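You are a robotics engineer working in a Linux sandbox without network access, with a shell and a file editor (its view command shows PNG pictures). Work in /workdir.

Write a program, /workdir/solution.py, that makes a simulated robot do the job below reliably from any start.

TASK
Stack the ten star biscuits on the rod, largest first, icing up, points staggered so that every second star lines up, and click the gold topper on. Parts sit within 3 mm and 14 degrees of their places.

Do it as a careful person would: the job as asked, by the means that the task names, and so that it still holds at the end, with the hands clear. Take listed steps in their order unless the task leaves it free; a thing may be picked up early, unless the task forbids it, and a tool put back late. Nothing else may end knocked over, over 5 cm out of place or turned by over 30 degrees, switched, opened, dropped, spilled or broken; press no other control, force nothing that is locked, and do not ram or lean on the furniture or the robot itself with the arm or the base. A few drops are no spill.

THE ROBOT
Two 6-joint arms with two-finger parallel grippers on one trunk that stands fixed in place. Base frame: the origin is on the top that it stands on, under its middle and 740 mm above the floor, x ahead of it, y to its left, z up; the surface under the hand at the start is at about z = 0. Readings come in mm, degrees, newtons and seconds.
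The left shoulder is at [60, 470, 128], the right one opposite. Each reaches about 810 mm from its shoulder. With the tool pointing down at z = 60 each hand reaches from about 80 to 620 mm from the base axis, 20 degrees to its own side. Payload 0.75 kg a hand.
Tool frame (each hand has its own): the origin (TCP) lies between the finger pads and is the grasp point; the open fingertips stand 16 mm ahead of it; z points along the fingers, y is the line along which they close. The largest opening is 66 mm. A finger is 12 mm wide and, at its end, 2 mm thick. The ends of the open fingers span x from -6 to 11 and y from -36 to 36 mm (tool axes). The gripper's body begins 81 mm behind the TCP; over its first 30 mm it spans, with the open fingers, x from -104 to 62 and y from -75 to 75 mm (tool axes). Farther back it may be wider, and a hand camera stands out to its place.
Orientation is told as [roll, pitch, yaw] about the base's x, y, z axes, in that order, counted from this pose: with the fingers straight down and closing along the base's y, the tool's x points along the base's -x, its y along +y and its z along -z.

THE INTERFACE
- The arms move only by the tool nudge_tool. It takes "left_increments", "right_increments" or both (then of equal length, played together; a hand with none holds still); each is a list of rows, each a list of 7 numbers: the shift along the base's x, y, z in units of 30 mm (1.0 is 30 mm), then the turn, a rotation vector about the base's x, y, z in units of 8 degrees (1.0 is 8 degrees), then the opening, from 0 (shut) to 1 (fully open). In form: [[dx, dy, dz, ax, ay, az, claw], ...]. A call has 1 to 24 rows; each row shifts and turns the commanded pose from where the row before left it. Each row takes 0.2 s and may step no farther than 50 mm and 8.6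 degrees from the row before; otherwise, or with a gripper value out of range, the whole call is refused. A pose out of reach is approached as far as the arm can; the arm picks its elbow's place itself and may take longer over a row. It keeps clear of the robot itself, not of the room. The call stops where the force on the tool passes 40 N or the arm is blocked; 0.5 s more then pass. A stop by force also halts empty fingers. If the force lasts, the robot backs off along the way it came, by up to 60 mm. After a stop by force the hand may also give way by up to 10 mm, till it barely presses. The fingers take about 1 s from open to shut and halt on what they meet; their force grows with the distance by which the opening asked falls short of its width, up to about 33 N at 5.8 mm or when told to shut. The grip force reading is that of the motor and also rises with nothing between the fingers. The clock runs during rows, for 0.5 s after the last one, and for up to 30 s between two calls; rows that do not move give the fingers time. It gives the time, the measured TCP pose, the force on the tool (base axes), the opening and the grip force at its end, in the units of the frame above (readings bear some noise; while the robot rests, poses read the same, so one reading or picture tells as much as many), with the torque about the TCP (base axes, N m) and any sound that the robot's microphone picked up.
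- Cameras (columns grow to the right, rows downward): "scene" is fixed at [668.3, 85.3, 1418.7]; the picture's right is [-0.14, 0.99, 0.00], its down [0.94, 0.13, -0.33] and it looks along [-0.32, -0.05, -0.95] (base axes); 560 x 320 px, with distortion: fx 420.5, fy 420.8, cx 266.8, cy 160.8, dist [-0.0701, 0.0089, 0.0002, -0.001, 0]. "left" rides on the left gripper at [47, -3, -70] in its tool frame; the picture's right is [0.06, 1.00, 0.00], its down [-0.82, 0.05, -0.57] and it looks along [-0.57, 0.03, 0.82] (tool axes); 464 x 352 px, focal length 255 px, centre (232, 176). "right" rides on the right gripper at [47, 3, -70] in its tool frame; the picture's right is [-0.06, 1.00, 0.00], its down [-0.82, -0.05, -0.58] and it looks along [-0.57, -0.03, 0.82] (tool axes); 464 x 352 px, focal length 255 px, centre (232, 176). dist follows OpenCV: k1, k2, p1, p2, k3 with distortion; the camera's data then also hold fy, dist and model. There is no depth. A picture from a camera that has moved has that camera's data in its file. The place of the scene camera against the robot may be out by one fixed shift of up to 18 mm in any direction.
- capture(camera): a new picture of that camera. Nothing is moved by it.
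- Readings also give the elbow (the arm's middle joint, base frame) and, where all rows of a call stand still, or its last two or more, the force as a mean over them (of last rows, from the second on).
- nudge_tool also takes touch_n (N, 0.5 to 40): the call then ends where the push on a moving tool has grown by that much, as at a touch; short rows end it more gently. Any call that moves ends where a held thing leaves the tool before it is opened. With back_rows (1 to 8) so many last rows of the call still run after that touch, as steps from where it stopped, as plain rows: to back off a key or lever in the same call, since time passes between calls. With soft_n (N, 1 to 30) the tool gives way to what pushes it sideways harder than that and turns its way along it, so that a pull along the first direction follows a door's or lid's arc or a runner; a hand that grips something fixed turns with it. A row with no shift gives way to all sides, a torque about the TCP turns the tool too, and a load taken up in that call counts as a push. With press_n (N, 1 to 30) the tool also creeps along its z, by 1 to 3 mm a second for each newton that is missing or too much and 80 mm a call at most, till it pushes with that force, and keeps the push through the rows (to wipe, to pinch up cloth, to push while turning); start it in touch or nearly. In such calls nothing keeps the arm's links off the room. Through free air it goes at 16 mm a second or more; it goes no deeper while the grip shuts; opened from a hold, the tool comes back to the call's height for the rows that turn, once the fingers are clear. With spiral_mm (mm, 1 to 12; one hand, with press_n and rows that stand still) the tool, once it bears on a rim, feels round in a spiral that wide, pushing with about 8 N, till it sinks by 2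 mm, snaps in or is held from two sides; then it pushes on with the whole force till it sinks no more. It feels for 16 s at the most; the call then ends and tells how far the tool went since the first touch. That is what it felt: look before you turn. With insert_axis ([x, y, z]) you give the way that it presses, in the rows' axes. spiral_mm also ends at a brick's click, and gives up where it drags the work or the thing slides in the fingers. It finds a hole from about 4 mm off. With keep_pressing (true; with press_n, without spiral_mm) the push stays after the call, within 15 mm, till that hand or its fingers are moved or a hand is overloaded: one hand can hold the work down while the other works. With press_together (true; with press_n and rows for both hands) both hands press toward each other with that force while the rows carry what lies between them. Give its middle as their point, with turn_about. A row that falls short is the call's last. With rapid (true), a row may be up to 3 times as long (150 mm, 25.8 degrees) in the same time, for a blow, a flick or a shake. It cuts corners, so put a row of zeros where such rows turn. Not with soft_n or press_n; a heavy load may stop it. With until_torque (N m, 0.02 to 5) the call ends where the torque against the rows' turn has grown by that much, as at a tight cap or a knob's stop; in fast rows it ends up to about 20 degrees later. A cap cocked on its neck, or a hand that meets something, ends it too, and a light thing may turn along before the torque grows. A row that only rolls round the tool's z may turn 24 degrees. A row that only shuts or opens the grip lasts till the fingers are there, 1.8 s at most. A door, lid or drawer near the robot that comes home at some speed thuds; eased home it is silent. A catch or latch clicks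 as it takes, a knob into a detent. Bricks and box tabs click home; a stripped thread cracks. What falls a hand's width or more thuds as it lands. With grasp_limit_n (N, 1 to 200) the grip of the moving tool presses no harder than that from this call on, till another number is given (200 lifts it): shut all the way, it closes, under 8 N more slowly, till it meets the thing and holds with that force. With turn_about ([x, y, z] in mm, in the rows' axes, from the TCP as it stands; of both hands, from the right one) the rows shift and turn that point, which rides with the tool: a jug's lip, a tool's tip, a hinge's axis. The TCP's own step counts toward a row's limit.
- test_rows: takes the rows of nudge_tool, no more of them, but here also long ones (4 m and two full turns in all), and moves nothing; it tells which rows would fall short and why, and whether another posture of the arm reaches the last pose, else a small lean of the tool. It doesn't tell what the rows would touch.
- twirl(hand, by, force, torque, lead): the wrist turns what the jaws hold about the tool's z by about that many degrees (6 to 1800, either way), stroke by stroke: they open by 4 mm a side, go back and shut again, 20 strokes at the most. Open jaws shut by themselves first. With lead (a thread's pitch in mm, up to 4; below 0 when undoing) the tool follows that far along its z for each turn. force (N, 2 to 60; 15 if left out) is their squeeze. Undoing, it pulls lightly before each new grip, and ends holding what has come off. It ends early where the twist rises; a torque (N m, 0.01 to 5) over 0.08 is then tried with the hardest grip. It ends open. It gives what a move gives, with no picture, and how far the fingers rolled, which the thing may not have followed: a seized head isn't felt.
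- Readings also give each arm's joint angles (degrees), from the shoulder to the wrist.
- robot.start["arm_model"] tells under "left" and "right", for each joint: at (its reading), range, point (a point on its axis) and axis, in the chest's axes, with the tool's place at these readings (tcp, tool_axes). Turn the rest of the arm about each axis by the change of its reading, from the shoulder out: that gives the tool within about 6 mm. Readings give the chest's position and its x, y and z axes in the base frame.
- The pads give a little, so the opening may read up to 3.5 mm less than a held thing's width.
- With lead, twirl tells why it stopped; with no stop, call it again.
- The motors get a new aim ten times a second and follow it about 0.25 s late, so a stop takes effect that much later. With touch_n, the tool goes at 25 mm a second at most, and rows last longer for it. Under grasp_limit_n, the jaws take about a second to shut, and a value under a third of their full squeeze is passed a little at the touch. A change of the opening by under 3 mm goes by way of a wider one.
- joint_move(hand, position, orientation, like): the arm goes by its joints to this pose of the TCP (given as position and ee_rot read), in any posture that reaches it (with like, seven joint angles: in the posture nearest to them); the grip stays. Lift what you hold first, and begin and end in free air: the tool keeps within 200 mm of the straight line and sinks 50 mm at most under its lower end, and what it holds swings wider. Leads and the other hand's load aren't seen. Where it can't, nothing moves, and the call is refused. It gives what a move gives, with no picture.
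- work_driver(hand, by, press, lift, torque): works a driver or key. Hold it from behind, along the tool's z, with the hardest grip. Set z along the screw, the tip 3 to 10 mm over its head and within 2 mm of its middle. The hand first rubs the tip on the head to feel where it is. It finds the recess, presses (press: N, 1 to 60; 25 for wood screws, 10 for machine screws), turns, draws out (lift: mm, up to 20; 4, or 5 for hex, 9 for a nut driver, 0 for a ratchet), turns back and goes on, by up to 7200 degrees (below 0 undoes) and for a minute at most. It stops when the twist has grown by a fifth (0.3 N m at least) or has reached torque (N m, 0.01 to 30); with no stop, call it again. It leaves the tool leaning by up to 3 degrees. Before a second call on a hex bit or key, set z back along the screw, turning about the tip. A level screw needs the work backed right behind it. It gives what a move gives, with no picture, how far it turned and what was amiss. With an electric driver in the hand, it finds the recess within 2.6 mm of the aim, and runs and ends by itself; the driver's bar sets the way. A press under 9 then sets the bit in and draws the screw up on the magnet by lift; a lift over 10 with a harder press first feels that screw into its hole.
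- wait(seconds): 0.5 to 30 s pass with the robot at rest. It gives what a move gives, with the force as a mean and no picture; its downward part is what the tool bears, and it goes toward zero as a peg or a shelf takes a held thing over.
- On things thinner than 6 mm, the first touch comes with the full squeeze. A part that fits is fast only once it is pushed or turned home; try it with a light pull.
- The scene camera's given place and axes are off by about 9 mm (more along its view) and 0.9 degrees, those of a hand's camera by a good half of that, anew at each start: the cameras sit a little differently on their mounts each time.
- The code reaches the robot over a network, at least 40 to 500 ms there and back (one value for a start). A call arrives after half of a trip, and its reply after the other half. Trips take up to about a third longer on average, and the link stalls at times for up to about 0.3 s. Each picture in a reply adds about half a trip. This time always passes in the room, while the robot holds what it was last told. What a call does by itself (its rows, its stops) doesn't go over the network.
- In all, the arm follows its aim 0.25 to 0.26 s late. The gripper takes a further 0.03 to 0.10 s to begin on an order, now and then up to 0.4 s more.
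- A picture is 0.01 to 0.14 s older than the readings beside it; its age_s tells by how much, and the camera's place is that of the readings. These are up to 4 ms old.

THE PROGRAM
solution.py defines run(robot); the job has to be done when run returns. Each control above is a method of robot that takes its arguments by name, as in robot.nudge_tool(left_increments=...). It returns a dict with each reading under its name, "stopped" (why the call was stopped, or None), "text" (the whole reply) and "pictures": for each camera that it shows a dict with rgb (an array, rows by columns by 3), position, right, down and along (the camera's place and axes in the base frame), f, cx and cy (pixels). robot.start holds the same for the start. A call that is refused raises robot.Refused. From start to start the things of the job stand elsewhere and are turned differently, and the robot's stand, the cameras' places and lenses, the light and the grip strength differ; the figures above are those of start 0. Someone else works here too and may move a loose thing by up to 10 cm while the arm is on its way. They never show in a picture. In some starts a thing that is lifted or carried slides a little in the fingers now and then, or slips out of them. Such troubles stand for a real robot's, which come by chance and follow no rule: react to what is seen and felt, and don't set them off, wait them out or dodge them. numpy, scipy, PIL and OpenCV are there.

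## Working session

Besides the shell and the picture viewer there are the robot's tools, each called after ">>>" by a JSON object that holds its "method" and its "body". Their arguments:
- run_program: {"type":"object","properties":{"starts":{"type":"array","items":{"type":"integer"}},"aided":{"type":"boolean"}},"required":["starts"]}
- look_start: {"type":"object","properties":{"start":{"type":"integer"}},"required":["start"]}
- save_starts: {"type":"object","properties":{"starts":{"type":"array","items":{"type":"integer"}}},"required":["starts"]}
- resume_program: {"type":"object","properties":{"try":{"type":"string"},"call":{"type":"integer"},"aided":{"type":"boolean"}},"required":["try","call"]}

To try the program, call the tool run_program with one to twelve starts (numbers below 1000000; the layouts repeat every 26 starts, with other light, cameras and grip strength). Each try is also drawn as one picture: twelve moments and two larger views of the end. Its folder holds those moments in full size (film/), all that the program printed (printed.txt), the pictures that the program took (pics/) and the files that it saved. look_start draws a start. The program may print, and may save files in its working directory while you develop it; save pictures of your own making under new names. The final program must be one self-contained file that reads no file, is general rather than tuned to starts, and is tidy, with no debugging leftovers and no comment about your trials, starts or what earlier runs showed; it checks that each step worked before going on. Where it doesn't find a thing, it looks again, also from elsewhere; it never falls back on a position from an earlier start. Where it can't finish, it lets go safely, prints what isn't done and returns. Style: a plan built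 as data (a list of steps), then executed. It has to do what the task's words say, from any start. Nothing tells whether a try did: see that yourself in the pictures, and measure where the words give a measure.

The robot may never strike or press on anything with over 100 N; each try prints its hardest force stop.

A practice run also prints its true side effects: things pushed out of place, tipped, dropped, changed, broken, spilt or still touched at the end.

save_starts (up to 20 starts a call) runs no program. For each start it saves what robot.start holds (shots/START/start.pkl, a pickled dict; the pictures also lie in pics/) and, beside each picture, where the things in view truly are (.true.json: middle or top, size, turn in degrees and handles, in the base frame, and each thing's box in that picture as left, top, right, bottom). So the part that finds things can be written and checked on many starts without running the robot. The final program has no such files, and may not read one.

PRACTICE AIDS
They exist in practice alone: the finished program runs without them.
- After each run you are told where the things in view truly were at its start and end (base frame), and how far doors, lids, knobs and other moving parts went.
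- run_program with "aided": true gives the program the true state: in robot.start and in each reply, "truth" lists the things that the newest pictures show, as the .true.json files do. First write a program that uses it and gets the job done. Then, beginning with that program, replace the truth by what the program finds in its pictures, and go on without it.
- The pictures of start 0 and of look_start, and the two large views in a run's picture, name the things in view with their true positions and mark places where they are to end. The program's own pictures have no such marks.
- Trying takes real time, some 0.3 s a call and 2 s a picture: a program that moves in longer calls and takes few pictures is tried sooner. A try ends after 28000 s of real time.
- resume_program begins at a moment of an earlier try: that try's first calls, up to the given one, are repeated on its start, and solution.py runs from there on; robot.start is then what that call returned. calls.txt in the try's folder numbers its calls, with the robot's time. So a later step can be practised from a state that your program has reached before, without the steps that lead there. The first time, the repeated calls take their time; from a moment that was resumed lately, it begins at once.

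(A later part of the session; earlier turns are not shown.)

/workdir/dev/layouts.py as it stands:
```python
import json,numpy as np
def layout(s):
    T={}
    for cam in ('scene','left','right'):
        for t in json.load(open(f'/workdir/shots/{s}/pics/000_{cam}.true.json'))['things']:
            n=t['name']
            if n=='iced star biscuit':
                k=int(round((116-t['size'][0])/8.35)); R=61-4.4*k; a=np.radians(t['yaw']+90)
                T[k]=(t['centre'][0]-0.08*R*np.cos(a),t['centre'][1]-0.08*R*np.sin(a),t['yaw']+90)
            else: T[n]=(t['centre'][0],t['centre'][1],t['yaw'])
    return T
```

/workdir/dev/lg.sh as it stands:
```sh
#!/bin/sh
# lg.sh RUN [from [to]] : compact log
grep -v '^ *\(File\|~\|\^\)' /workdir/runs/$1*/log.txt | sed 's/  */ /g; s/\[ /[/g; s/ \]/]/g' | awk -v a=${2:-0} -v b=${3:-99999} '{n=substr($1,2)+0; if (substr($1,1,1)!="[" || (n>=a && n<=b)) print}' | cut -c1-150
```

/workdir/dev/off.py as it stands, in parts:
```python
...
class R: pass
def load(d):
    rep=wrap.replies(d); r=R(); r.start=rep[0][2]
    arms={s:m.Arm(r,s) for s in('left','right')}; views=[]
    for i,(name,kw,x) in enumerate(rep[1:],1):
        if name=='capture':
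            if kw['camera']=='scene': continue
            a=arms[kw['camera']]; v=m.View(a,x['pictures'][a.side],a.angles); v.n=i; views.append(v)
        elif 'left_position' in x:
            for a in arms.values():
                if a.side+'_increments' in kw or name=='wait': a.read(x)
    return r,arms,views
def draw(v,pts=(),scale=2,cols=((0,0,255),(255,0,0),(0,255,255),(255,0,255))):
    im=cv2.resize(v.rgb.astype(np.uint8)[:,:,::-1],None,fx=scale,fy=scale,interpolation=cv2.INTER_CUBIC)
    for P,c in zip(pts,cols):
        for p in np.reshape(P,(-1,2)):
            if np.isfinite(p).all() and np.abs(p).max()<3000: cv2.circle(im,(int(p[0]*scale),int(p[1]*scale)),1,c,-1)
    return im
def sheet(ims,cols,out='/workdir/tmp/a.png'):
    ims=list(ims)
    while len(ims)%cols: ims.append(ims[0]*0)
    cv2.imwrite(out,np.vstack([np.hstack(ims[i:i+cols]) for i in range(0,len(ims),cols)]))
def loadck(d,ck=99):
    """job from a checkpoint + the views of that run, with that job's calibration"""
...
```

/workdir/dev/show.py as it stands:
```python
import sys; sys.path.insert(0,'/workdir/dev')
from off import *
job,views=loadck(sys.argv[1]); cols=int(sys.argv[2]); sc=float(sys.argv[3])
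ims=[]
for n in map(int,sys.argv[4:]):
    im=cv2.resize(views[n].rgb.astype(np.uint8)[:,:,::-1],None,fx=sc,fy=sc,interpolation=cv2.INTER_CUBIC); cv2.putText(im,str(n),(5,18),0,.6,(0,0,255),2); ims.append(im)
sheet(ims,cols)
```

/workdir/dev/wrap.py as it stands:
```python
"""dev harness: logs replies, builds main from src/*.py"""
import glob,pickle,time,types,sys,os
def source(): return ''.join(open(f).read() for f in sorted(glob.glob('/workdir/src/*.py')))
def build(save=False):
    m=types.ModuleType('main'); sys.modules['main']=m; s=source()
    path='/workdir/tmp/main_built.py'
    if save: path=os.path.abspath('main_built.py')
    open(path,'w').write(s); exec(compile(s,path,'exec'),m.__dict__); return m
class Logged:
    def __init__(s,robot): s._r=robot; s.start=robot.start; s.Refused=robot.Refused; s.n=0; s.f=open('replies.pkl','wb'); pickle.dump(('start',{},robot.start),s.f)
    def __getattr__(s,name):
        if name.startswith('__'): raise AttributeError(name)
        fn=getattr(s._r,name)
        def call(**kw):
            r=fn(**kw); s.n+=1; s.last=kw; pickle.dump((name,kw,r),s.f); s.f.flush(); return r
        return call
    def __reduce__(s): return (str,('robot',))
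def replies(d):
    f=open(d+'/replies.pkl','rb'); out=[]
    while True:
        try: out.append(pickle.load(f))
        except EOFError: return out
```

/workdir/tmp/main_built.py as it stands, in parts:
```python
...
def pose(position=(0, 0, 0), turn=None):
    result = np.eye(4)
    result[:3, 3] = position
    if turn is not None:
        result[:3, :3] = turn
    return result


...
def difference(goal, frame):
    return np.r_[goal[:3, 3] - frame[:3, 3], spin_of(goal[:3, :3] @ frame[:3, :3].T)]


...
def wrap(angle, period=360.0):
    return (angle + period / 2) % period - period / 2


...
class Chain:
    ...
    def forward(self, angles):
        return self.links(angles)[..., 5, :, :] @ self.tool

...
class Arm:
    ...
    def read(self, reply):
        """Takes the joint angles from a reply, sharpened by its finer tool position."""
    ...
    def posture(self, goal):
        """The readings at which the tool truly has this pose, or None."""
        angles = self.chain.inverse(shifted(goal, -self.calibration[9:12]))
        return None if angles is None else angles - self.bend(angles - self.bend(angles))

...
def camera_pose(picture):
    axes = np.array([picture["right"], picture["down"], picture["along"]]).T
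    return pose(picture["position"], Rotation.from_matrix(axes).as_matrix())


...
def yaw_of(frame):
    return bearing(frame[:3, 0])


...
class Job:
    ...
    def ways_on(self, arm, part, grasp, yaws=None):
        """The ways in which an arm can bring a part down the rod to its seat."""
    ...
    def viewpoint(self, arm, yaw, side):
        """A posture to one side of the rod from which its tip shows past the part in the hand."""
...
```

>>> {"method": "run_program", "body": {"starts": [3,7]}}

```text
start 3: the program ran to its end; ended at 121 s after 75 calls; force stops 0; side effects: st star0 is still touched; picture: runs/041_start3/film.png
truly, at the start (base frame, mm): biscuit tree stand middle [185.0, 23.0, 77.0], turned 35.0 degrees; iced star biscuit middle [116.0, -271.0, 6.0], turned -100.0 degrees; iced star biscuit middle [321.0, 460.0, 6.0], turned -76.0 degrees; iced star biscuit middle [446.0, 295.0, 6.0], turned -125.0 degrees; iced star biscuit middle [521.0, -113.0, 6.0], turned -3.0 degrees; iced star biscuit middle [265.0, 264.0, 6.0], turned -176.0 degrees; iced star biscuit middle [346.0, -169.0, 6.0], turned -139.0 degrees; iced star biscuit middle [512.0, 56.0, 6.0], turned 71.0 degrees; iced star biscuit middle [282.0, -407.0, 6.0], turned -112.0 degrees; iced star biscuit middle [400.0, -65.0, 6.0], turned -21.0 degrees; iced star biscuit middle [403.0, -312.0, 6.0], turned 47.0 degrees; star topper middle [256.0, -207.0, 23.0], turned -47.0 degrees
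truly, at the end (base frame, mm): biscuit tree stand middle [185.0, 23.0, 77.0], turned 35.0 degrees; iced star biscuit middle [108.0, -269.0, 52.0], turned -102.0 degrees; iced star biscuit middle [321.0, 460.0, 6.0], turned -76.0 degrees; iced star biscuit middle [446.0, 295.0, 6.0], turned -125.0 degrees; iced star biscuit middle [521.0, -113.0, 6.0], turned -3.0 degrees; iced star biscuit middle [265.0, 264.0, 6.0], turned -176.0 degrees; iced star biscuit middle [346.0, -169.0, 6.0], turned -139.0 degrees; iced star biscuit middle [512.0, 56.0, 6.0], turned 71.0 degrees; iced star biscuit middle [282.0, -407.0, 6.0], turned -112.0 degrees; iced star biscuit middle [400.0, -65.0, 6.0], turned -21.0 degrees; iced star biscuit middle [403.0, -312.0, 6.0], turned 47.0 degrees; star topper middle [256.0, -207.0, 23.0], turned -47.0 degrees
69 the right camera gets no view of the rod
71 the right camera gets no view of the rod
73 the right camera gets no view of the rod
75 the right camera gets no view of the rod
gave up at stack [0] Trouble('the right camera gets no view of the rod')

start 7: the program ran to its end; ended at 806 s after 487 calls; force stops 0; side effects: none; picture: runs/041_start7/film.png
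truly, at the start (base frame, mm): biscuit tree stand middle [293.0, 105.0, 77.0], turned -4.0 degrees; iced star biscuit middle [175.0, -209.0, 6.0], turned 14.0 degrees; iced star biscuit middle [64.0, 208.0, 6.0], turned -99.0 degrees; iced star biscuit middle [472.0, 367.0, 6.0], turned -144.0 degrees; iced star biscuit middle [530.0, -104.0, 6.0], turned 111.0 degrees; iced star biscuit middle [301.0, 340.0, 6.0], turned 109.0 degrees; iced star biscuit middle [347.0, -61.0, 6.0], turned -151.0 degrees; iced star biscuit middle [435.0, 65.0, 6.0], turned 10.0 degrees; iced star biscuit middle [348.0, -167.0, 6.0], turned -81.0 degrees; iced star biscuit middle [463.0, 246.0, 6.0], turned -124.0 degrees; iced star biscuit middle [567.0, -201.0, 6.0], turned -1.0 degrees; star topper middle [216.0, 417.0, 23.0], turned 121.0 degrees
truly, at the end (base frame, mm): biscuit tree stand middle [293.0, 104.0, 77.0], turned -4.0 degrees; iced star biscuit middle [297.0, 107.0, 28.0], turned -42.0 degrees; iced star biscuit middle [298.0, 105.0, 40.0], turned -78.0 degrees; iced star biscuit middle [292.0, 99.0, 52.0], turned 174.0 degrees; iced star biscuit middle [290.0, 100.0, 64.0], turned 139.0 degrees; iced star biscuit middle [289.0, 103.0, 76.0], turned 103.0 degrees; iced star biscuit middle [294.0, 100.0, 88.0], turned -149.0 degrees; iced star biscuit middle [292.0, 106.0, 100.0], turned 31.0 degrees; iced star biscuit middle [177.0, 78.0, 6.0], turned -103.0 degrees; iced star biscuit middle [463.0, 246.0, 6.0], turned -124.0 degrees; iced star biscuit middle [567.0, -201.0, 6.0], turned -1.0 degrees; star topper middle [216.0, 417.0, 23.0], turned 121.0 degrees
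88 the rod is not where it was
157 star 2 does not go onto the rod
167 star 2 has to be gripped anew
236 star 3 is not in the hand as it was
238 star 3 is not in the hand as it was
437 star 8 has shifted in the fingers
447 star 8 has to be gripped anew
477 star 8 does not go onto the rod
487 star 8 has to be gripped anew
gave up at stack [7] Trouble('star 8 has to be gripped anew')
```

>>> {"method": "run_program", "body": {"starts": [10,4]}}

```text
start 10: the program ran to its end; ended at 348 s after 177 calls; force stops 0; side effects: st star1 is still touched; picture: runs/042_start10/film.png
truly, at the start (base frame, mm): biscuit tree stand middle [264.0, -29.0, 77.0], turned -92.0 degrees; iced star biscuit middle [53.0, -279.0, 6.0], turned 133.0 degrees; iced star biscuit middle [182.0, 195.0, 6.0], turned -71.0 degrees; iced star biscuit middle [417.0, 314.0, 6.0], turned -8.0 degrees; iced star biscuit middle [470.0, -211.0, 6.0], turned 51.0 degrees; iced star biscuit middle [224.0, 342.0, 6.0], turned 174.0 degrees; iced star biscuit middle [550.0, -20.0, 6.0], turned -14.0 degrees; iced star biscuit middle [396.0, -34.0, 6.0], turned 83.0 degrees; iced star biscuit middle [376.0, -326.0, 6.0], turned 14.0 degrees; iced star biscuit middle [378.0, 99.0, 6.0], turned -58.0 degrees; iced star biscuit middle [279.0, -170.0, 6.0], turned -81.0 degrees; star topper middle [248.0, -230.0, 23.0], turned 115.0 degrees
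truly, at the end (base frame, mm): biscuit tree stand middle [263.0, -32.0, 77.0], turned -92.0 degrees; iced star biscuit middle [259.0, -35.0, 28.0], turned 128.0 degrees; iced star biscuit middle [141.0, -122.0, 54.0], turned -102.0 degrees; iced star biscuit middle [417.0, 314.0, 6.0], turned -8.0 degrees; iced star biscuit middle [470.0, -211.0, 6.0], turned 51.0 degrees; iced star biscuit middle [224.0, 342.0, 6.0], turned 174.0 degrees; iced star biscuit middle [550.0, -20.0, 6.0], turned -14.0 degrees; iced star biscuit middle [396.0, -34.0, 6.0], turned 83.0 degrees; iced star biscuit middle [376.0, -326.0, 6.0], turned 14.0 degrees; iced star biscuit middle [378.0, 99.0, 6.0], turned -58.0 degrees; iced star biscuit middle [279.0, -170.0, 6.0], turned -81.0 degrees; star topper middle [248.0, -230.0, 23.0], turned 115.0 degrees
147 star 2 does not go onto the rod
157 star 2 has to be gripped anew
175 the left camera gets no view of the rod
177 the left camera gets no view of the rod
gave up at stack [1] Trouble('the left camera gets no view of the rod')

start 4: the program ran to its end; ended at 582 s after 295 calls; force stops 0; side effects: st star0 is still touched; picture: runs/042_start4/film.png
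truly, at the start (base frame, mm): biscuit tree stand middle [210.0, -28.0, 77.0], turned -8.0 degrees; iced star biscuit middle [83.0, -193.0, 6.0], turned 173.0 degrees; iced star biscuit middle [280.0, 143.0, 6.0], turned -152.0 degrees; iced star biscuit middle [460.0, 311.0, 6.0], turned 34.0 degrees; iced star biscuit middle [486.0, -70.0, 6.0], turned -110.0 degrees; iced star biscuit middle [134.0, 346.0, 6.0], turned 2.0 degrees; iced star biscuit middle [333.0, -356.0, 6.0], turned 98.0 degrees; iced star biscuit middle [504.0, 179.0, 6.0], turned 28.0 degrees; iced star biscuit middle [196.0, -241.0, 6.0], turned 170.0 degrees; iced star biscuit middle [368.0, -58.0, 6.0], turned 4.0 degrees; iced star biscuit middle [417.0, 77.0, 6.0], turned 159.0 degrees; star topper middle [187.0, -176.0, 23.0], turned 154.0 degrees
truly, at the end (base frame, mm): biscuit tree stand middle [210.0, -28.0, 77.0], turned -8.0 degrees; iced star biscuit middle [266.0, 464.0, 252.0], turned -103.0 degrees; iced star biscuit middle [280.0, 143.0, 6.0], turned -152.0 degrees; iced star biscuit middle [460.0, 311.0, 6.0], turned 34.0 degrees; iced star biscuit middle [486.0, -70.0, 6.0], turned -110.0 degrees; iced star biscuit middle [134.0, 346.0, 6.0], turned 2.0 degrees; iced star biscuit middle [333.0, -356.0, 6.0], turned 98.0 degrees; iced star biscuit middle [504.0, 179.0, 6.0], turned 28.0 degrees; iced star biscuit middle [196.0, -241.0, 6.0], turned 170.0 degrees; iced star biscuit middle [368.0, -58.0, 6.0], turned 4.0 degrees; iced star biscuit middle [417.0, 77.0, 6.0], turned 159.0 degrees; star topper middle [187.0, -176.0, 23.0], turned 154.0 degrees
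80 the fingers do not go into the notches of star 1
84 star 1 is not where it was
191 star 1 is nowhere to be seen
295 star 1 is nowhere to be seen
gave up at stack [0] Trouble('star 1 is nowhere to be seen')
```

```bash
cd /workdir; ls -la --time-style=full-iso runs/04[12]*/{ck0.pkl,ck99.pkl} | cut -c30-
```

```text
906 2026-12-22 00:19:24.950280373 +0000 runs/041_start3/ck0.pkl
379 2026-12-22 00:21:21.047080358 +0000 runs/041_start3/ck99.pkl
908 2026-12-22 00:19:25.180983657 +0000 runs/041_start7/ck0.pkl
937 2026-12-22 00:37:23.118317532 +0000 runs/041_start7/ck99.pkl
906 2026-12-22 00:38:28.758319794 +0000 runs/042_start10/ck0.pkl
191 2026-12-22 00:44:02.869718853 +0000 runs/042_start10/ck99.pkl
906 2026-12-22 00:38:28.726319793 +0000 runs/042_start4/ck0.pkl
049 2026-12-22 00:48:01.959001560 +0000 runs/042_start4/ck99.pkl
```

```bash
cd /workdir && ls -la --time-style=full-iso runs/038*/{ck0.pkl,ck99.pkl} | cut -c42-; echo; sh dev/lg.sh 041_start7 80 170 | grep -E 'rod|PROBE|TROU|centre|choose|locate'| head -64
```

```text
21 23:21:28.466160559 +0000 runs/038_start10/ck0.pkl
21 23:30:44.802179732 +0000 runs/038_start10/ck99.pkl
21 23:21:28.430160557 +0000 runs/038_start2/ck0.pkl
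21 23:39:17.342197397 +0000 runs/038_start2/ck99.pkl
21 23:21:28.434160557 +0000 runs/038_start3/ck0.pkl
21 23:34:08.119075511 +0000 runs/038_start3/ck99.pkl
21 23:21:28.418160557 +0000 runs/038_start7/ck0.pkl
21 23:23:36.030164955 +0000 runs/038_start7/ck99.pkl

[88] rod [299.87 104.55 152.94] share [1. 1.]
[88] TROUBLE the rod is not where it was
[90] locate star 1 [329.8 -472.2 235.8 -4. 21.4 2.5] 0.50 in hand [16.4 -0.2 -26.7 -2.5 1. 0.5] w 64.7
[90] locate star 1 [329.8 -472.2 235.8 -4. 21.4 2.5] 0.50 in hand [16.4 -0.2 -26.7 -2.5 1. 0.5] w 64.7
[93] locate star 1 [309.1 123.8 162. 8.1 -1.8 75.7] 0.90 in hand [16.1 0.1 -26.7 -2.2 1. 1.2] w 64.7
[95] locate star 1 [239.1 142.7 172.5 -0.3 -1. 59.9] 0.90 in hand [16. 0.1 -26.7 -2.4 1.1 1.] w 64.7
[95] rod [298.28 105.15 152.49] share [0.73 0.96]
[97] locate star 1 [297.8 105.2 170.4 -0.1 -0.3 45.2] 0.88 in hand [16.1 0.1 -26.8 -2.4 1.1 0.9] w 64.7
[99] centre err [0.1 -0.6 2.2 -1. 1.2 -0.1] q [71. 39. 43. -9. 78. 30.]
[101] locate star 1 [298.3 104. 148.4 -2. 0.4 44.9] 0.86 in hand [16.1 0.1 -26.8 -2.4 1.1 1.] w 64.7
[101] PROBE star 1 right True
[103] locate star 1 [298.7 104.4 127.4 -0.3 -0. 44.9] 0.80 in hand [16.1 0.1 -26.8 -2.4 1.1 1.] w 64.7
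[105] locate star 1 [297.7 104. 106.3 0. 0.1 45.1] 0.80 in hand [16.1 0.1 -26.8 -2.4 1.1 1.] w 64.7
[107] locate star 1 [298.4 105. 88. 0.1 0.1 45.1] 0.86 in hand [16.1 0.1 -26.9 -2.4 1.1 1.] w 64.7
[109] locate star 1 [298.4 103.9 65.2 -0.2 -0.1 44.7] 0.84 in hand [16.1 0.1 -26.9 -2.4 1.1 1.] w 64.7
[111] locate star 1 [298.1 103.7 43.7 0.2 -0.2 44.6] 0.86 in hand [16.1 0.1 -26.9 -2.4 1. 1.] w 64.7
[113] locate star 1 [297.9 103.4 24.6 1.1 -1.5 45.1] 0.86 in hand [16.5 0.2 -26.2 -2.5 -0.9 1.1] w 64.7
[119] locate star 1 [297.3 103.2 21. 0.1 -0. 48.8] 0.75 in hand [4.5 3.3 -38.7 0.8 23.5 4.3] w 65.8
[122] locate star 1 [297.7 104. 21. 0.1 0.2 48.8] 0.97 in hand [13.6 6.5 -96.7 1.1 24. 4.5] w 65.8
[122] choose star 2 left [64.23 208.93 0. 0. 0. -80.68] lean 24 cost 5.3
[126] locate star 2 [64.6 209. -0.1 -0.2 0.1 -80.7] 1.00 in hand [18.6 -0.5 -78.5 -0.2 0.6 -0.3] w 66.3
[128] locate star 2 [64.3 209.2 0.2 -0.2 0.1 -80.7] 1.00 in hand [14.1 0.4 -40.1 -0.2 -1.1 -0.2] w 66.3
[130] locate star 2 [64.3 209.1 0.4 -0.2 0.1 -80.7] 1.00 in hand [15.6 -0.6 -35.2 -0.6 -1.9 -0.3] w 66.3
[131] centre err [2.3 -0.5 5.6 0.6 1.2 -0.] q [95. -19. 154. -16. 24. 24.]
[137] locate star 2 [64.5 206.1 47.4 -1.1 0. -80.7] 1.00 in hand [18.3 0. -19.4 -0.3 -1. 0.2] w 61.8
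[139] locate star 2 [274.9 63.8 190.3 1. 0.5 -59.1] 0.96 in hand [19. 0. -19.8 -0. -1.1 0.3] w 61.8
[141] locate star 2 [361. 112.1 176.7 0.1 0.3 -59.4] 0.96 in hand [18.9 -0. -19.8 0.1 -1.1 0.2] w 61.8
[141] rod [297.71 103.64 152.49] share [0.97 0.94]
[143] locate star 2 [297.5 105.1 172.5 -0. 0. -58.9] 0.91 in hand [18.9 -0. -19.8 0. -1. 0.2] w 61.8
[146] centre err [0.2 -0.5 0.4 -0.2 2.1 0.2] q [57. -1. 105. 0. 56. -5.]
[148] locate star 2 [296.8 104. 151. 0.4 0.5 -58.9] 0.88 in hand [18.9 0. -19. -0. -2.8 0.2] w 61.7
[150] locate star 2 [297.3 103.3 150.4 -1.5 -0.8 -58.9] 0.90 in hand [19.2 -0. -18. 0.1 -5. 0.2] w 61.7
[150] PROBE star 2 left False
[153] locate star 2 [296.4 105.9 163.3 0.2 0.3 -59.] 0.90 in hand [19.1 0. -17.8 0. -5.3 0.2] w 61.7
[154] centre err [-0.3 -0.3 3.5 -0.2 1.4 0.2] q [57. 1. 101. -0. 61. -5.]
[156] locate star 2 [297.2 104.4 151. -2.4 -1.2 -59.] 0.90 in hand [19.4 0. -15.7 -0. -10.3 0.1] w 61.7
[156] PROBE star 2 left False
[157] TROUBLE star 2 does not go onto the rod
[159] locate star 2 [297.2 104.6 161.9 -2.3 -1.2 -59.1] 0.88 in hand [19.3 0. -15.6 0. -10.3 0.2] w 61.7
[160] choose star 2 right [180. 200. 0. 0. 0. 84.] lean 30 cost 0.3
[162] locate star 2 [178.5 203.5 48.4 0.6 0.1 -59.9] 0.98 in hand [19.2 -0. -15.6 -0.1 -10.2 0.1] w 61.7
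[167] TROUBLE star 2 has to be gripped anew
[169] choose star 2 right [179.53 200.67 0.34 0. 0. 83.91] lean 30 cost 0.3
```

```bash
cd /workdir && cat dev/probes.py; for r in 041_start7 042_start10; do python3 dev/probes.py $r; done; sh dev/lg.sh 041_start7 66 88 | grep -E 'rod|PROBE|TROU|choose|locate' | head -6; sh dev/lg.sh 041_start7 222 246 | grep -E 'rod|PROBE|TROU|choose|locate|grip'
```

```text
import sys,re,glob,numpy as np
for run in sys.argv[1:]:
  for d in sorted(glob.glob(f'/workdir/runs/{run}*')):
    seq=[]; print(d[14:])
    for l in open(d+'/log.txt'):
        nums=lambda s:np.array(list(map(float,re.findall(r'-?\d+\.?\d*',s))))
        if '  rod ' in l: tip=nums(l[l.index('rod ['):].split(']')[0]); seq=[]
        if ' centre ' in l: seq=[]
        if 'locate' in l:
            g=re.findall(r'\[([^\]]*)\]',l); f=nums(g[1]); h=nums(g[2]); seq.append((f,h))
        if 'PROBE' in l:
            o=[]
            for f,h in seq:
                c,s=np.cos(np.radians(f[5])),np.sin(np.radians(f[5])); e=f[:3]-tip
                o.append('(%.1f %.1f z%.1f p%.0f)'%(c*e[0]+s*e[1],-s*e[0]+c*e[1],e[2],h[4]))
            print(' ',l.split(']')[0][1:],l.split('PROBE')[1].strip(),*o)
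041_start7
  101 star 1 right True (-0.8 -0.8 z-4.1 p1)
  150 star 2 left False (-0.8 -0.6 z-1.5 p-3) (0.1 -0.5 z-2.1 p-5)
  156 star 2 left False (-0.9 -0.0 z-1.5 p-10)
  196 star 2 right True (-2.3 0.2 z-1.7 p6) (-2.1 0.3 z-5.6 p6)
  234 star 3 left True (-0.1 0.1 z-2.0 p5) (-0.1 0.1 z-2.0 p5) (-0.6 0.2 z-7.1 p5) (-0.6 0.2 z-7.1 p5)
  274 star 4 right True (-0.4 -0.6 z-2.5 p5) (-0.7 -0.8 z-3.4 p5) (-0.7 -0.3 z-12.3 p5)
  311 star 5 left True (-0.8 0.3 z-1.5 p-6) (-0.6 0.2 z-2.9 p-8) (0.2 0.6 z-9.6 p-10)
  346 star 6 left True (-0.1 -0.6 z-2.6 p-5) (0.8 -0.4 z-3.5 p-5) (1.8 -0.4 z-8.4 p-5)
  383 star 7 left False (-1.1 -0.2 z-1.7 p-0) (-0.3 -0.4 z-2.5 p-2) (0.5 -0.7 z-3.4 p-11)
  391 star 7 left False (-1.1 -0.2 z-2.1 p-13) (-0.4 -0.2 z-3.2 p-15)
  401 star 7 left True (-2.1 0.1 z-1.6 p-16) (-1.4 0.1 z-2.3 p-17) (-0.2 0.5 z-11.9 p-19)
  437 star 8 right True (-0.2 -0.1 z-2.5 p5) (-0.4 -0.1 z-2.6 p4) (2.8 0.6 z-12.3 p3) (0.3 -0.0 z-3.7 p-13)
  476 star 8 right False (-0.8 -0.1 z-1.8 p-1) (1.0 0.0 z-2.3 p-7)
042_start10
  81 star 1 right True (-0.4 0.1 z-3.9 p2)
  127 star 2 right False (-0.4 -0.6 z-2.2 p4) (0.1 -0.2 z-2.4 p3)
  134 star 2 right False (-1.9 0.1 z-1.3 p-3)
  146 star 2 right False (1.3 0.7 z-3.2 p-3) (1.1 0.8 z-3.2 p-3) (1.2 0.6 z-2.2 p-16)
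[67] locate star 1 [181.9 -223.4 0.2 -0. 0.4 105.7] 0.98 in hand [16.2 -0. -26.6 1.1 3.1 0.1] w 66.1
[70] locate star 1 [183.7 -230.4 0.1 0. 0.3 106.2] 0.98 in hand [16.6 -0. -24.6 0.4 3. 0.3] w 66.2
[73] locate star 1 [182.1 -234.3 41.2 -0.2 0.9 106.4] 1.00 in hand [16.7 -0.1 -24.3 0.4 2.5 0.3] w 65.6
[75] locate star 1 [317.6 121.8 174.9 8. 2.9 104.3] 0.97 in hand [16.4 -0. -24.2 0.3 2.4 0.2] w 65.6
[77] locate star 1 [226.4 110.9 167.8 -0.2 -4.1 89.8] 0.64 in hand [14.8 0.6 -25.5 -2.8 2.5 -0.4] w 64.7
[77] locate star 1 [226.9 112.4 166.7 1.3 -3.3 91.4] 0.87 in hand [16.2 0. -26.7 -2.1 0.9 1.2] w 64.7
[223] locate star 3 [475.5 369.4 47.7 -0.4 -1. 17.] 0.93 in hand [15. -0. -22. -0.4 5.3 -0.4] w 57.0
[225] locate star 3 [312.2 58.6 175. 1.1 -0. -23.] 0.54 in hand [15.3 -0. -22. -0. 5.2 0.] w 57.0
[225] locate star 3 [312.2 58.6 175. 1.1 -0. -23.] 0.54 in hand [15.3 -0. -22. -0. 5.2 0.] w 57.0
[227] locate star 3 [337.7 144.1 172.3 0.8 0.6 -23.1] 0.51 in hand [15.1 0. -21.9 0.1 5.2 0.2] w 57.0
[227] locate star 3 [337.7 144.1 172.3 0.8 0.6 -23.1] 0.51 in hand [15.1 0. -21.9 0.1 5.2 0.2] w 57.0
[227] rod [297.97 103.47 153.36] share [0.93 0.91]
[229] locate star 3 [297.6 105.7 167.8 0.1 -0.1 -23.4] 0.59 in hand [15.1 0. -21.9 0.1 5.2 0.1] w 57.0
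[229] locate star 3 [297.6 105.7 167.8 0.1 -0.1 -23.4] 0.59 in hand [15.1 0. -21.9 0.1 5.2 0.1] w 57.0
[232] locate star 3 [297.9 103.6 151.4 2.1 0.5 -23.2] 0.53 in hand [15.1 0. -22. 0.2 5.3 0.2] w 57.0
[232] locate star 3 [297.9 103.6 151.4 2.1 0.5 -23.2] 0.53 in hand [15.1 0. -22. 0.2 5.3 0.2] w 57.0
[234] locate star 3 [297.5 103.9 146.3 2.8 0.7 -23.1] 0.56 in hand [15. 0.1 -21.9 0.2 5.3 0.3] w 57.0
[234] locate star 3 [297.5 103.9 146.3 2.8 0.7 -23.1] 0.56 in hand [15. 0.1 -21.9 0.2 5.3 0.4] w 57.0
[234] PROBE star 3 left True
[236] locate star 3 [297.7 104.1 112.6 -0.4 0.2 -23.9] 0.45 in hand [15. -0.2 -21.9 -0.3 5.2 -0.2] w 57.0
[236] locate star 3 [297.4 103.8 113.3 -2.5 0.3 -25.3] 0.32 in hand [15. -0.6 -21.2 -2.3 4.5 -1.5] w 57.0
[236] TROUBLE star 3 is not in the hand as it was
[237] grip 0.0 -> 57.0 33.1
[238] locate star 3 [297.9 104.2 111.6 -0.2 0.1 -23.8] 0.44 in hand [15. -0.1 -21.9 -0.3 5.3 -0.1] w 57.0
[238] locate star 3 [297.6 103.8 112.4 -2.5 0.2 -25.3] 0.32 in hand [15. -0.6 -21.1 -2.4 4.4 -1.6] w 57.0
[238] TROUBLE star 3 is not in the hand as it was
[239] grip 66.0 -> 66.1 0.1
[243] locate star 3 [298. 103.5 46. 0. 0. 0.] 0.00 in hand [-146.9 -74.4 -171.4 2.9 1. 42.7] w 66.1
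[245] locate star 3 [298.5 104. 48.7 0.9 -0.2 48.4] 0.79 in hand [44.7 -120.9 -196.6 2.7 -1.3 120.8] w 66.1
[245] choose star 4 right [538.56 -103.07 0. 0. 0. 57.18] lean 30 cost 0.5
```

```bash
cd /workdir && cat > tmp/t19.py <<'E'
import sys; sys.path.insert(0,'/workdir/dev')
from off import *
for d in sys.argv[1:]:
    rep=wrap.replies('/workdir/runs/'+d); r=R(); r.start=rep[0][2]; arms={s:m.Arm(r,s) for s in('left','right')}; out={'left':[],'right':[]}
    for i,(name,kw,x) in enumerate(rep):
        if name=='capture':
            a=arms[kw['camera']]; p=x['pictures'][a.side]; C=a.chain.forward(a.angles)@a.lens
            out[a.side].append(np.r_[i,m.difference(m.camera_pose(p),C),len(rep[i-1][1].get(a.side+'_increments',[]))])
            keys=[k for k in x if k!='pictures']
        elif 'left_position' in x:
            for a in arms.values(): a.read(x)
    print(d,keys,[k for k in p if k!='rgb'])
    for s,o in out.items():
        o=np.array(o); e=o[:,1:7]-np.median(o[:,1:7],0); print(s,len(o),'median',np.median(o[:,1:7],0),'sd',e.std(0),'90%',np.percentile(np.abs(e),90,axis=0),'max',np.abs(e).max(0))
E
python3 tmp/t19.py 041_start7 042_start10; python3 dev/show.py 041_start7 3 1 75 77 229 236 148 383
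```

```text
041_start7 ['stopped', 'text', 'taken'] ['position', 'right', 'down', 'along', 'f', 'cx', 'cy', 'age_s']
left 85 median [-1.23 -0.06 -0.24  0.03 -0.04 -0.  ] sd [0.58 0.44 0.29 0.05 0.07 0.05] 90% [0.89 0.81 0.46 0.07 0.11 0.06] max [1.94 1.21 1.29 0.17 0.27 0.24]
right 82 median [ 0.11 -0.13 -0.26 -0.11  0.    0.03] sd [0.17 0.25 0.29 0.06 0.05 0.05] 90% [0.29 0.36 0.48 0.08 0.08 0.06] max [0.48 0.99 1.05 0.28 0.16 0.18]
042_start10 ['stopped', 'text', 'taken'] ['position', 'right', 'down', 'along', 'f', 'cx', 'cy', 'age_s']
left 17 median [ 0.21 -1.72 -0.13  0.12  0.09 -0.03] sd [0.58 0.86 0.46 0.13 0.09 0.09] 90% [1.1  1.46 0.78 0.22 0.16 0.17] max [1.29 2.45 0.84 0.26 0.18 0.19]
right 47 median [ 0.29  0.06 -0.19  0.   -0.04 -0.05] sd [0.27 0.22 0.4  0.06 0.1  0.07] 90% [0.48 0.32 0.66 0.09 0.14 0.09] max [0.66 0.65 1.23 0.28 0.32 0.32]
```

View /workdir/tmp/a.png

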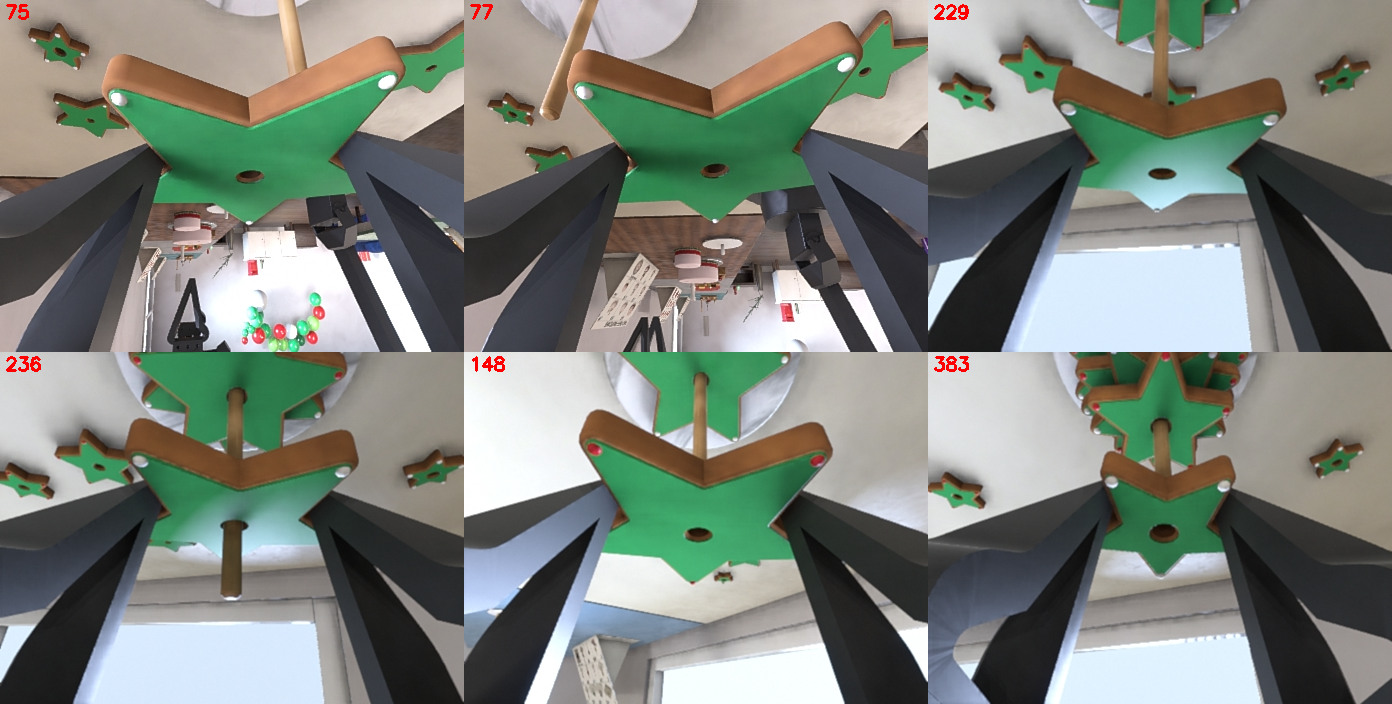

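```bash
cd /workdir && cat > tmp/t20.py <<'E'
import sys; sys.path.insert(0,'/workdir/dev')
from off import *
ims=[]
for d in ('041_start3','042_start10'):
    job,views=loadck(d); arm=next(a for a in job.arms if a.part); v=views[max(views)]
    ways=job.ways_on(arm,arm.part,np.linalg.inv(arm.held)); yaw=m.yaw_of(ways[0][1]); print([(round(c,1),round(m.yaw_of(f))) for c,f in ways][:5])
    for side in (-1,1):
        try: job.viewpoint(arm,yaw,side); print('ok')
        except m.Trouble as e:
            L=e.__traceback__.tb_next.tb_frame.f_locals; print(len(L['sights']),len(L['options']),sum(arm.posture(m.pose(p,t)) is not None for _,p,t in L['options'][::5]))
            ims.append(draw(v,[L['sights'][:,:2]*v.focal+v.centre],1))
sheet(ims,3)
E
python3 tmp/t20.py; sh dev/lg.sh 042_start4 52 90 | cut -c1-125
```

```text
[(np.float64(4.0), 135), (np.float64(4.2), 120), (np.float64(4.4), 105), (np.float64(4.5), 150), (np.float64(4.8), 165)]
1 0 0
ok
[(np.float64(1.1), -34), (np.float64(1.2), -106)]
0 0 0
0 0 0
[52] rod [206.62 -24.28 153.52] share [1. 1. 0.95 0.81]
[52] locate the topper [185.8 -173.2 -0.2 1. -0.6 156.8] 0.97 in hand [164.8 -68.3 -298.7 -1.5 -5.9 90.] w 65.8
[52] === step 1 stack [0]
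[52] choose star 1 left [81.54 -184.88 0. 0. 0. -96.76] lean 27 cost 4.4
[55] locate star 1 [80.1 -185.3 1.1 -0.1 0.3 -97.] 1.00 in hand [7.7 2.8 -59.5 0.4 12.8 0.2] w 66.0
[56] glide z=44.0 err [0.6 1.1 0.2 -0. 0.1 0.2] F [-0.7 16.1 1.9]
[57] locate star 1 [80.2 -185.1 0.5 -0.1 0.4 -96.9] 0.98 in hand [2.8 -1.4 -45.8 -0.3 13.8 -0.1] w 66.0
[58] plunge -4.5 err [3.2 1.4 6.4 -0.3 0.2 0.4] F [-1. 0. 5.1]
[59] locate star 1 [80.2 -185.2 0.6 -0.1 0.3 -96.9] 0.98 in hand [4.1 -1.3 -38.2 -0.1 13.6 -0.4] w 66.0
[63] centre err [0.9 0.6 4.7 -0.1 1.1 0.5] q [85. 42. 70. 15. 32. -20.]
[64] plunge 3.0 err [-0.6 -1.1 -2.2 -0.4 1.4 0.2] F [0.2 8.1 3.8]
[65] glide z=27.9 err [-0.8 1.5 -0.2 0.2 -0.2 0.4] F [-0.9 18.3 2.]
[66] locate star 1 [81.9 -183. 0.6 -0.5 0.3 -96.9] 1.00 in hand [15.8 -0.2 -28. -0.4 2.7 -0.3] w 66.0
[67] glide z=24.8 err [1.9 0.2 2.2 -0.3 -0.3 -0.1] F [1.1 -15.7 9.2]
[68] glide z=24.8 err [1. 0. 2.3 -0. -0.1 -0.2] F [0.9 -11.7 -4.1]
[69] locate star 1 [82.5 -178.5 0.4 -0.2 0.3 -96.8] 1.00 in hand [16. 0.1 -27.6 -0.3 2.8 0.2] w 66.0
[70] glide z=23.9 err [0.1 0.7 3.2 0.2 -0.2 0.3] F [0.8 -22.8 -0.2]
[71] glide z=23.9 err [0.3 0.3 3. 0.3 0. 0.] F [1.2 -23.1 -0.4]
[72] locate star 1 [83.9 -172.1 0.4 -0.1 0.2 -96.2] 1.00 in hand [16.2 0.3 -27.3 -0.6 2.8 0.6] w 66.0
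[73] glide z=23.1 err [0.9 -0.2 3.4 0.2 -0.8 -0.4] F [0.3 -15.2 7.4]
[74] glide z=23.1 err [-0.3 -0.2 3.6 0.2 -0.5 0.] F [0.2 -21.8 -0.3]
[75] locate star 1 [84.8 -163.8 0.5 -0.2 0.3 -96.] 1.00 in hand [16.3 0.1 -27.1 -0.5 3.3 0.2] w 66.0
[76] glide z=22.4 err [0.8 -0.2 4. 0.1 -0.5 -0.1] F [-0.9 1.7 6.9]
[77] glide z=22.4 err [-0.3 -0.5 4.3 0.1 -0.3 -0.2] F [1.2 -21. -1.1]
[78] locate star 1 [85.3 -154.1 0.6 -0.1 0.3 -96.2] 0.98 in hand [16.5 0.1 -27. -0.4 3.1 0.] w 66.0
[79] glide z=21.6 err [0.9 0. 3.8 0. -0.5 0.1] F [-1.3 5.8 8.8]
[80] glide z=21.6 err [-0.1 0.4 3.6 0. -0.2 0.2] F [0.2 -7.6 -3.7]
[80] TROUBLE the fingers do not go into the notches of star 1
[81] glide z=41.2 err [-0.4 -0.1 -3.1 -0.1 0.5 0.1] F [-0.9 -0.4 -8.3]
[82] glide z=78.4 err [1.3 0.1 3.3 -0.1 -0.2 -0.1] F [1.1 -16.7 -4.4]
[82] choose star 1 left [81.54 -184.88 0. 0. 0. -96.76] lean 27 cost 4.4
[84] locate star 1 [85.6 -177. 1.2 -0.2 -0. -97.6] 0.12 in hand [-6.8 1.5 -68.7 -0.1 13.4 -1.1] w 66.1
[84] TROUBLE star 1 is not where it was
[85] glide z=85.6 err [2.5 0.5 1.2 -0. -0.2 0.] F [0.3 -2.2 -9.5]
[86] glide z=122.4 err [3.4 0. 8.4 0.1 -0.7 -0.] F [1.1 -20.8 -2.8]
[90] locate star 1 [206.6 -24.3 22. 0. 0. 0.] 0.00 in hand [235.9 -166.9 13.4 -20.6 -46.9 -105.1] w 65.8
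```

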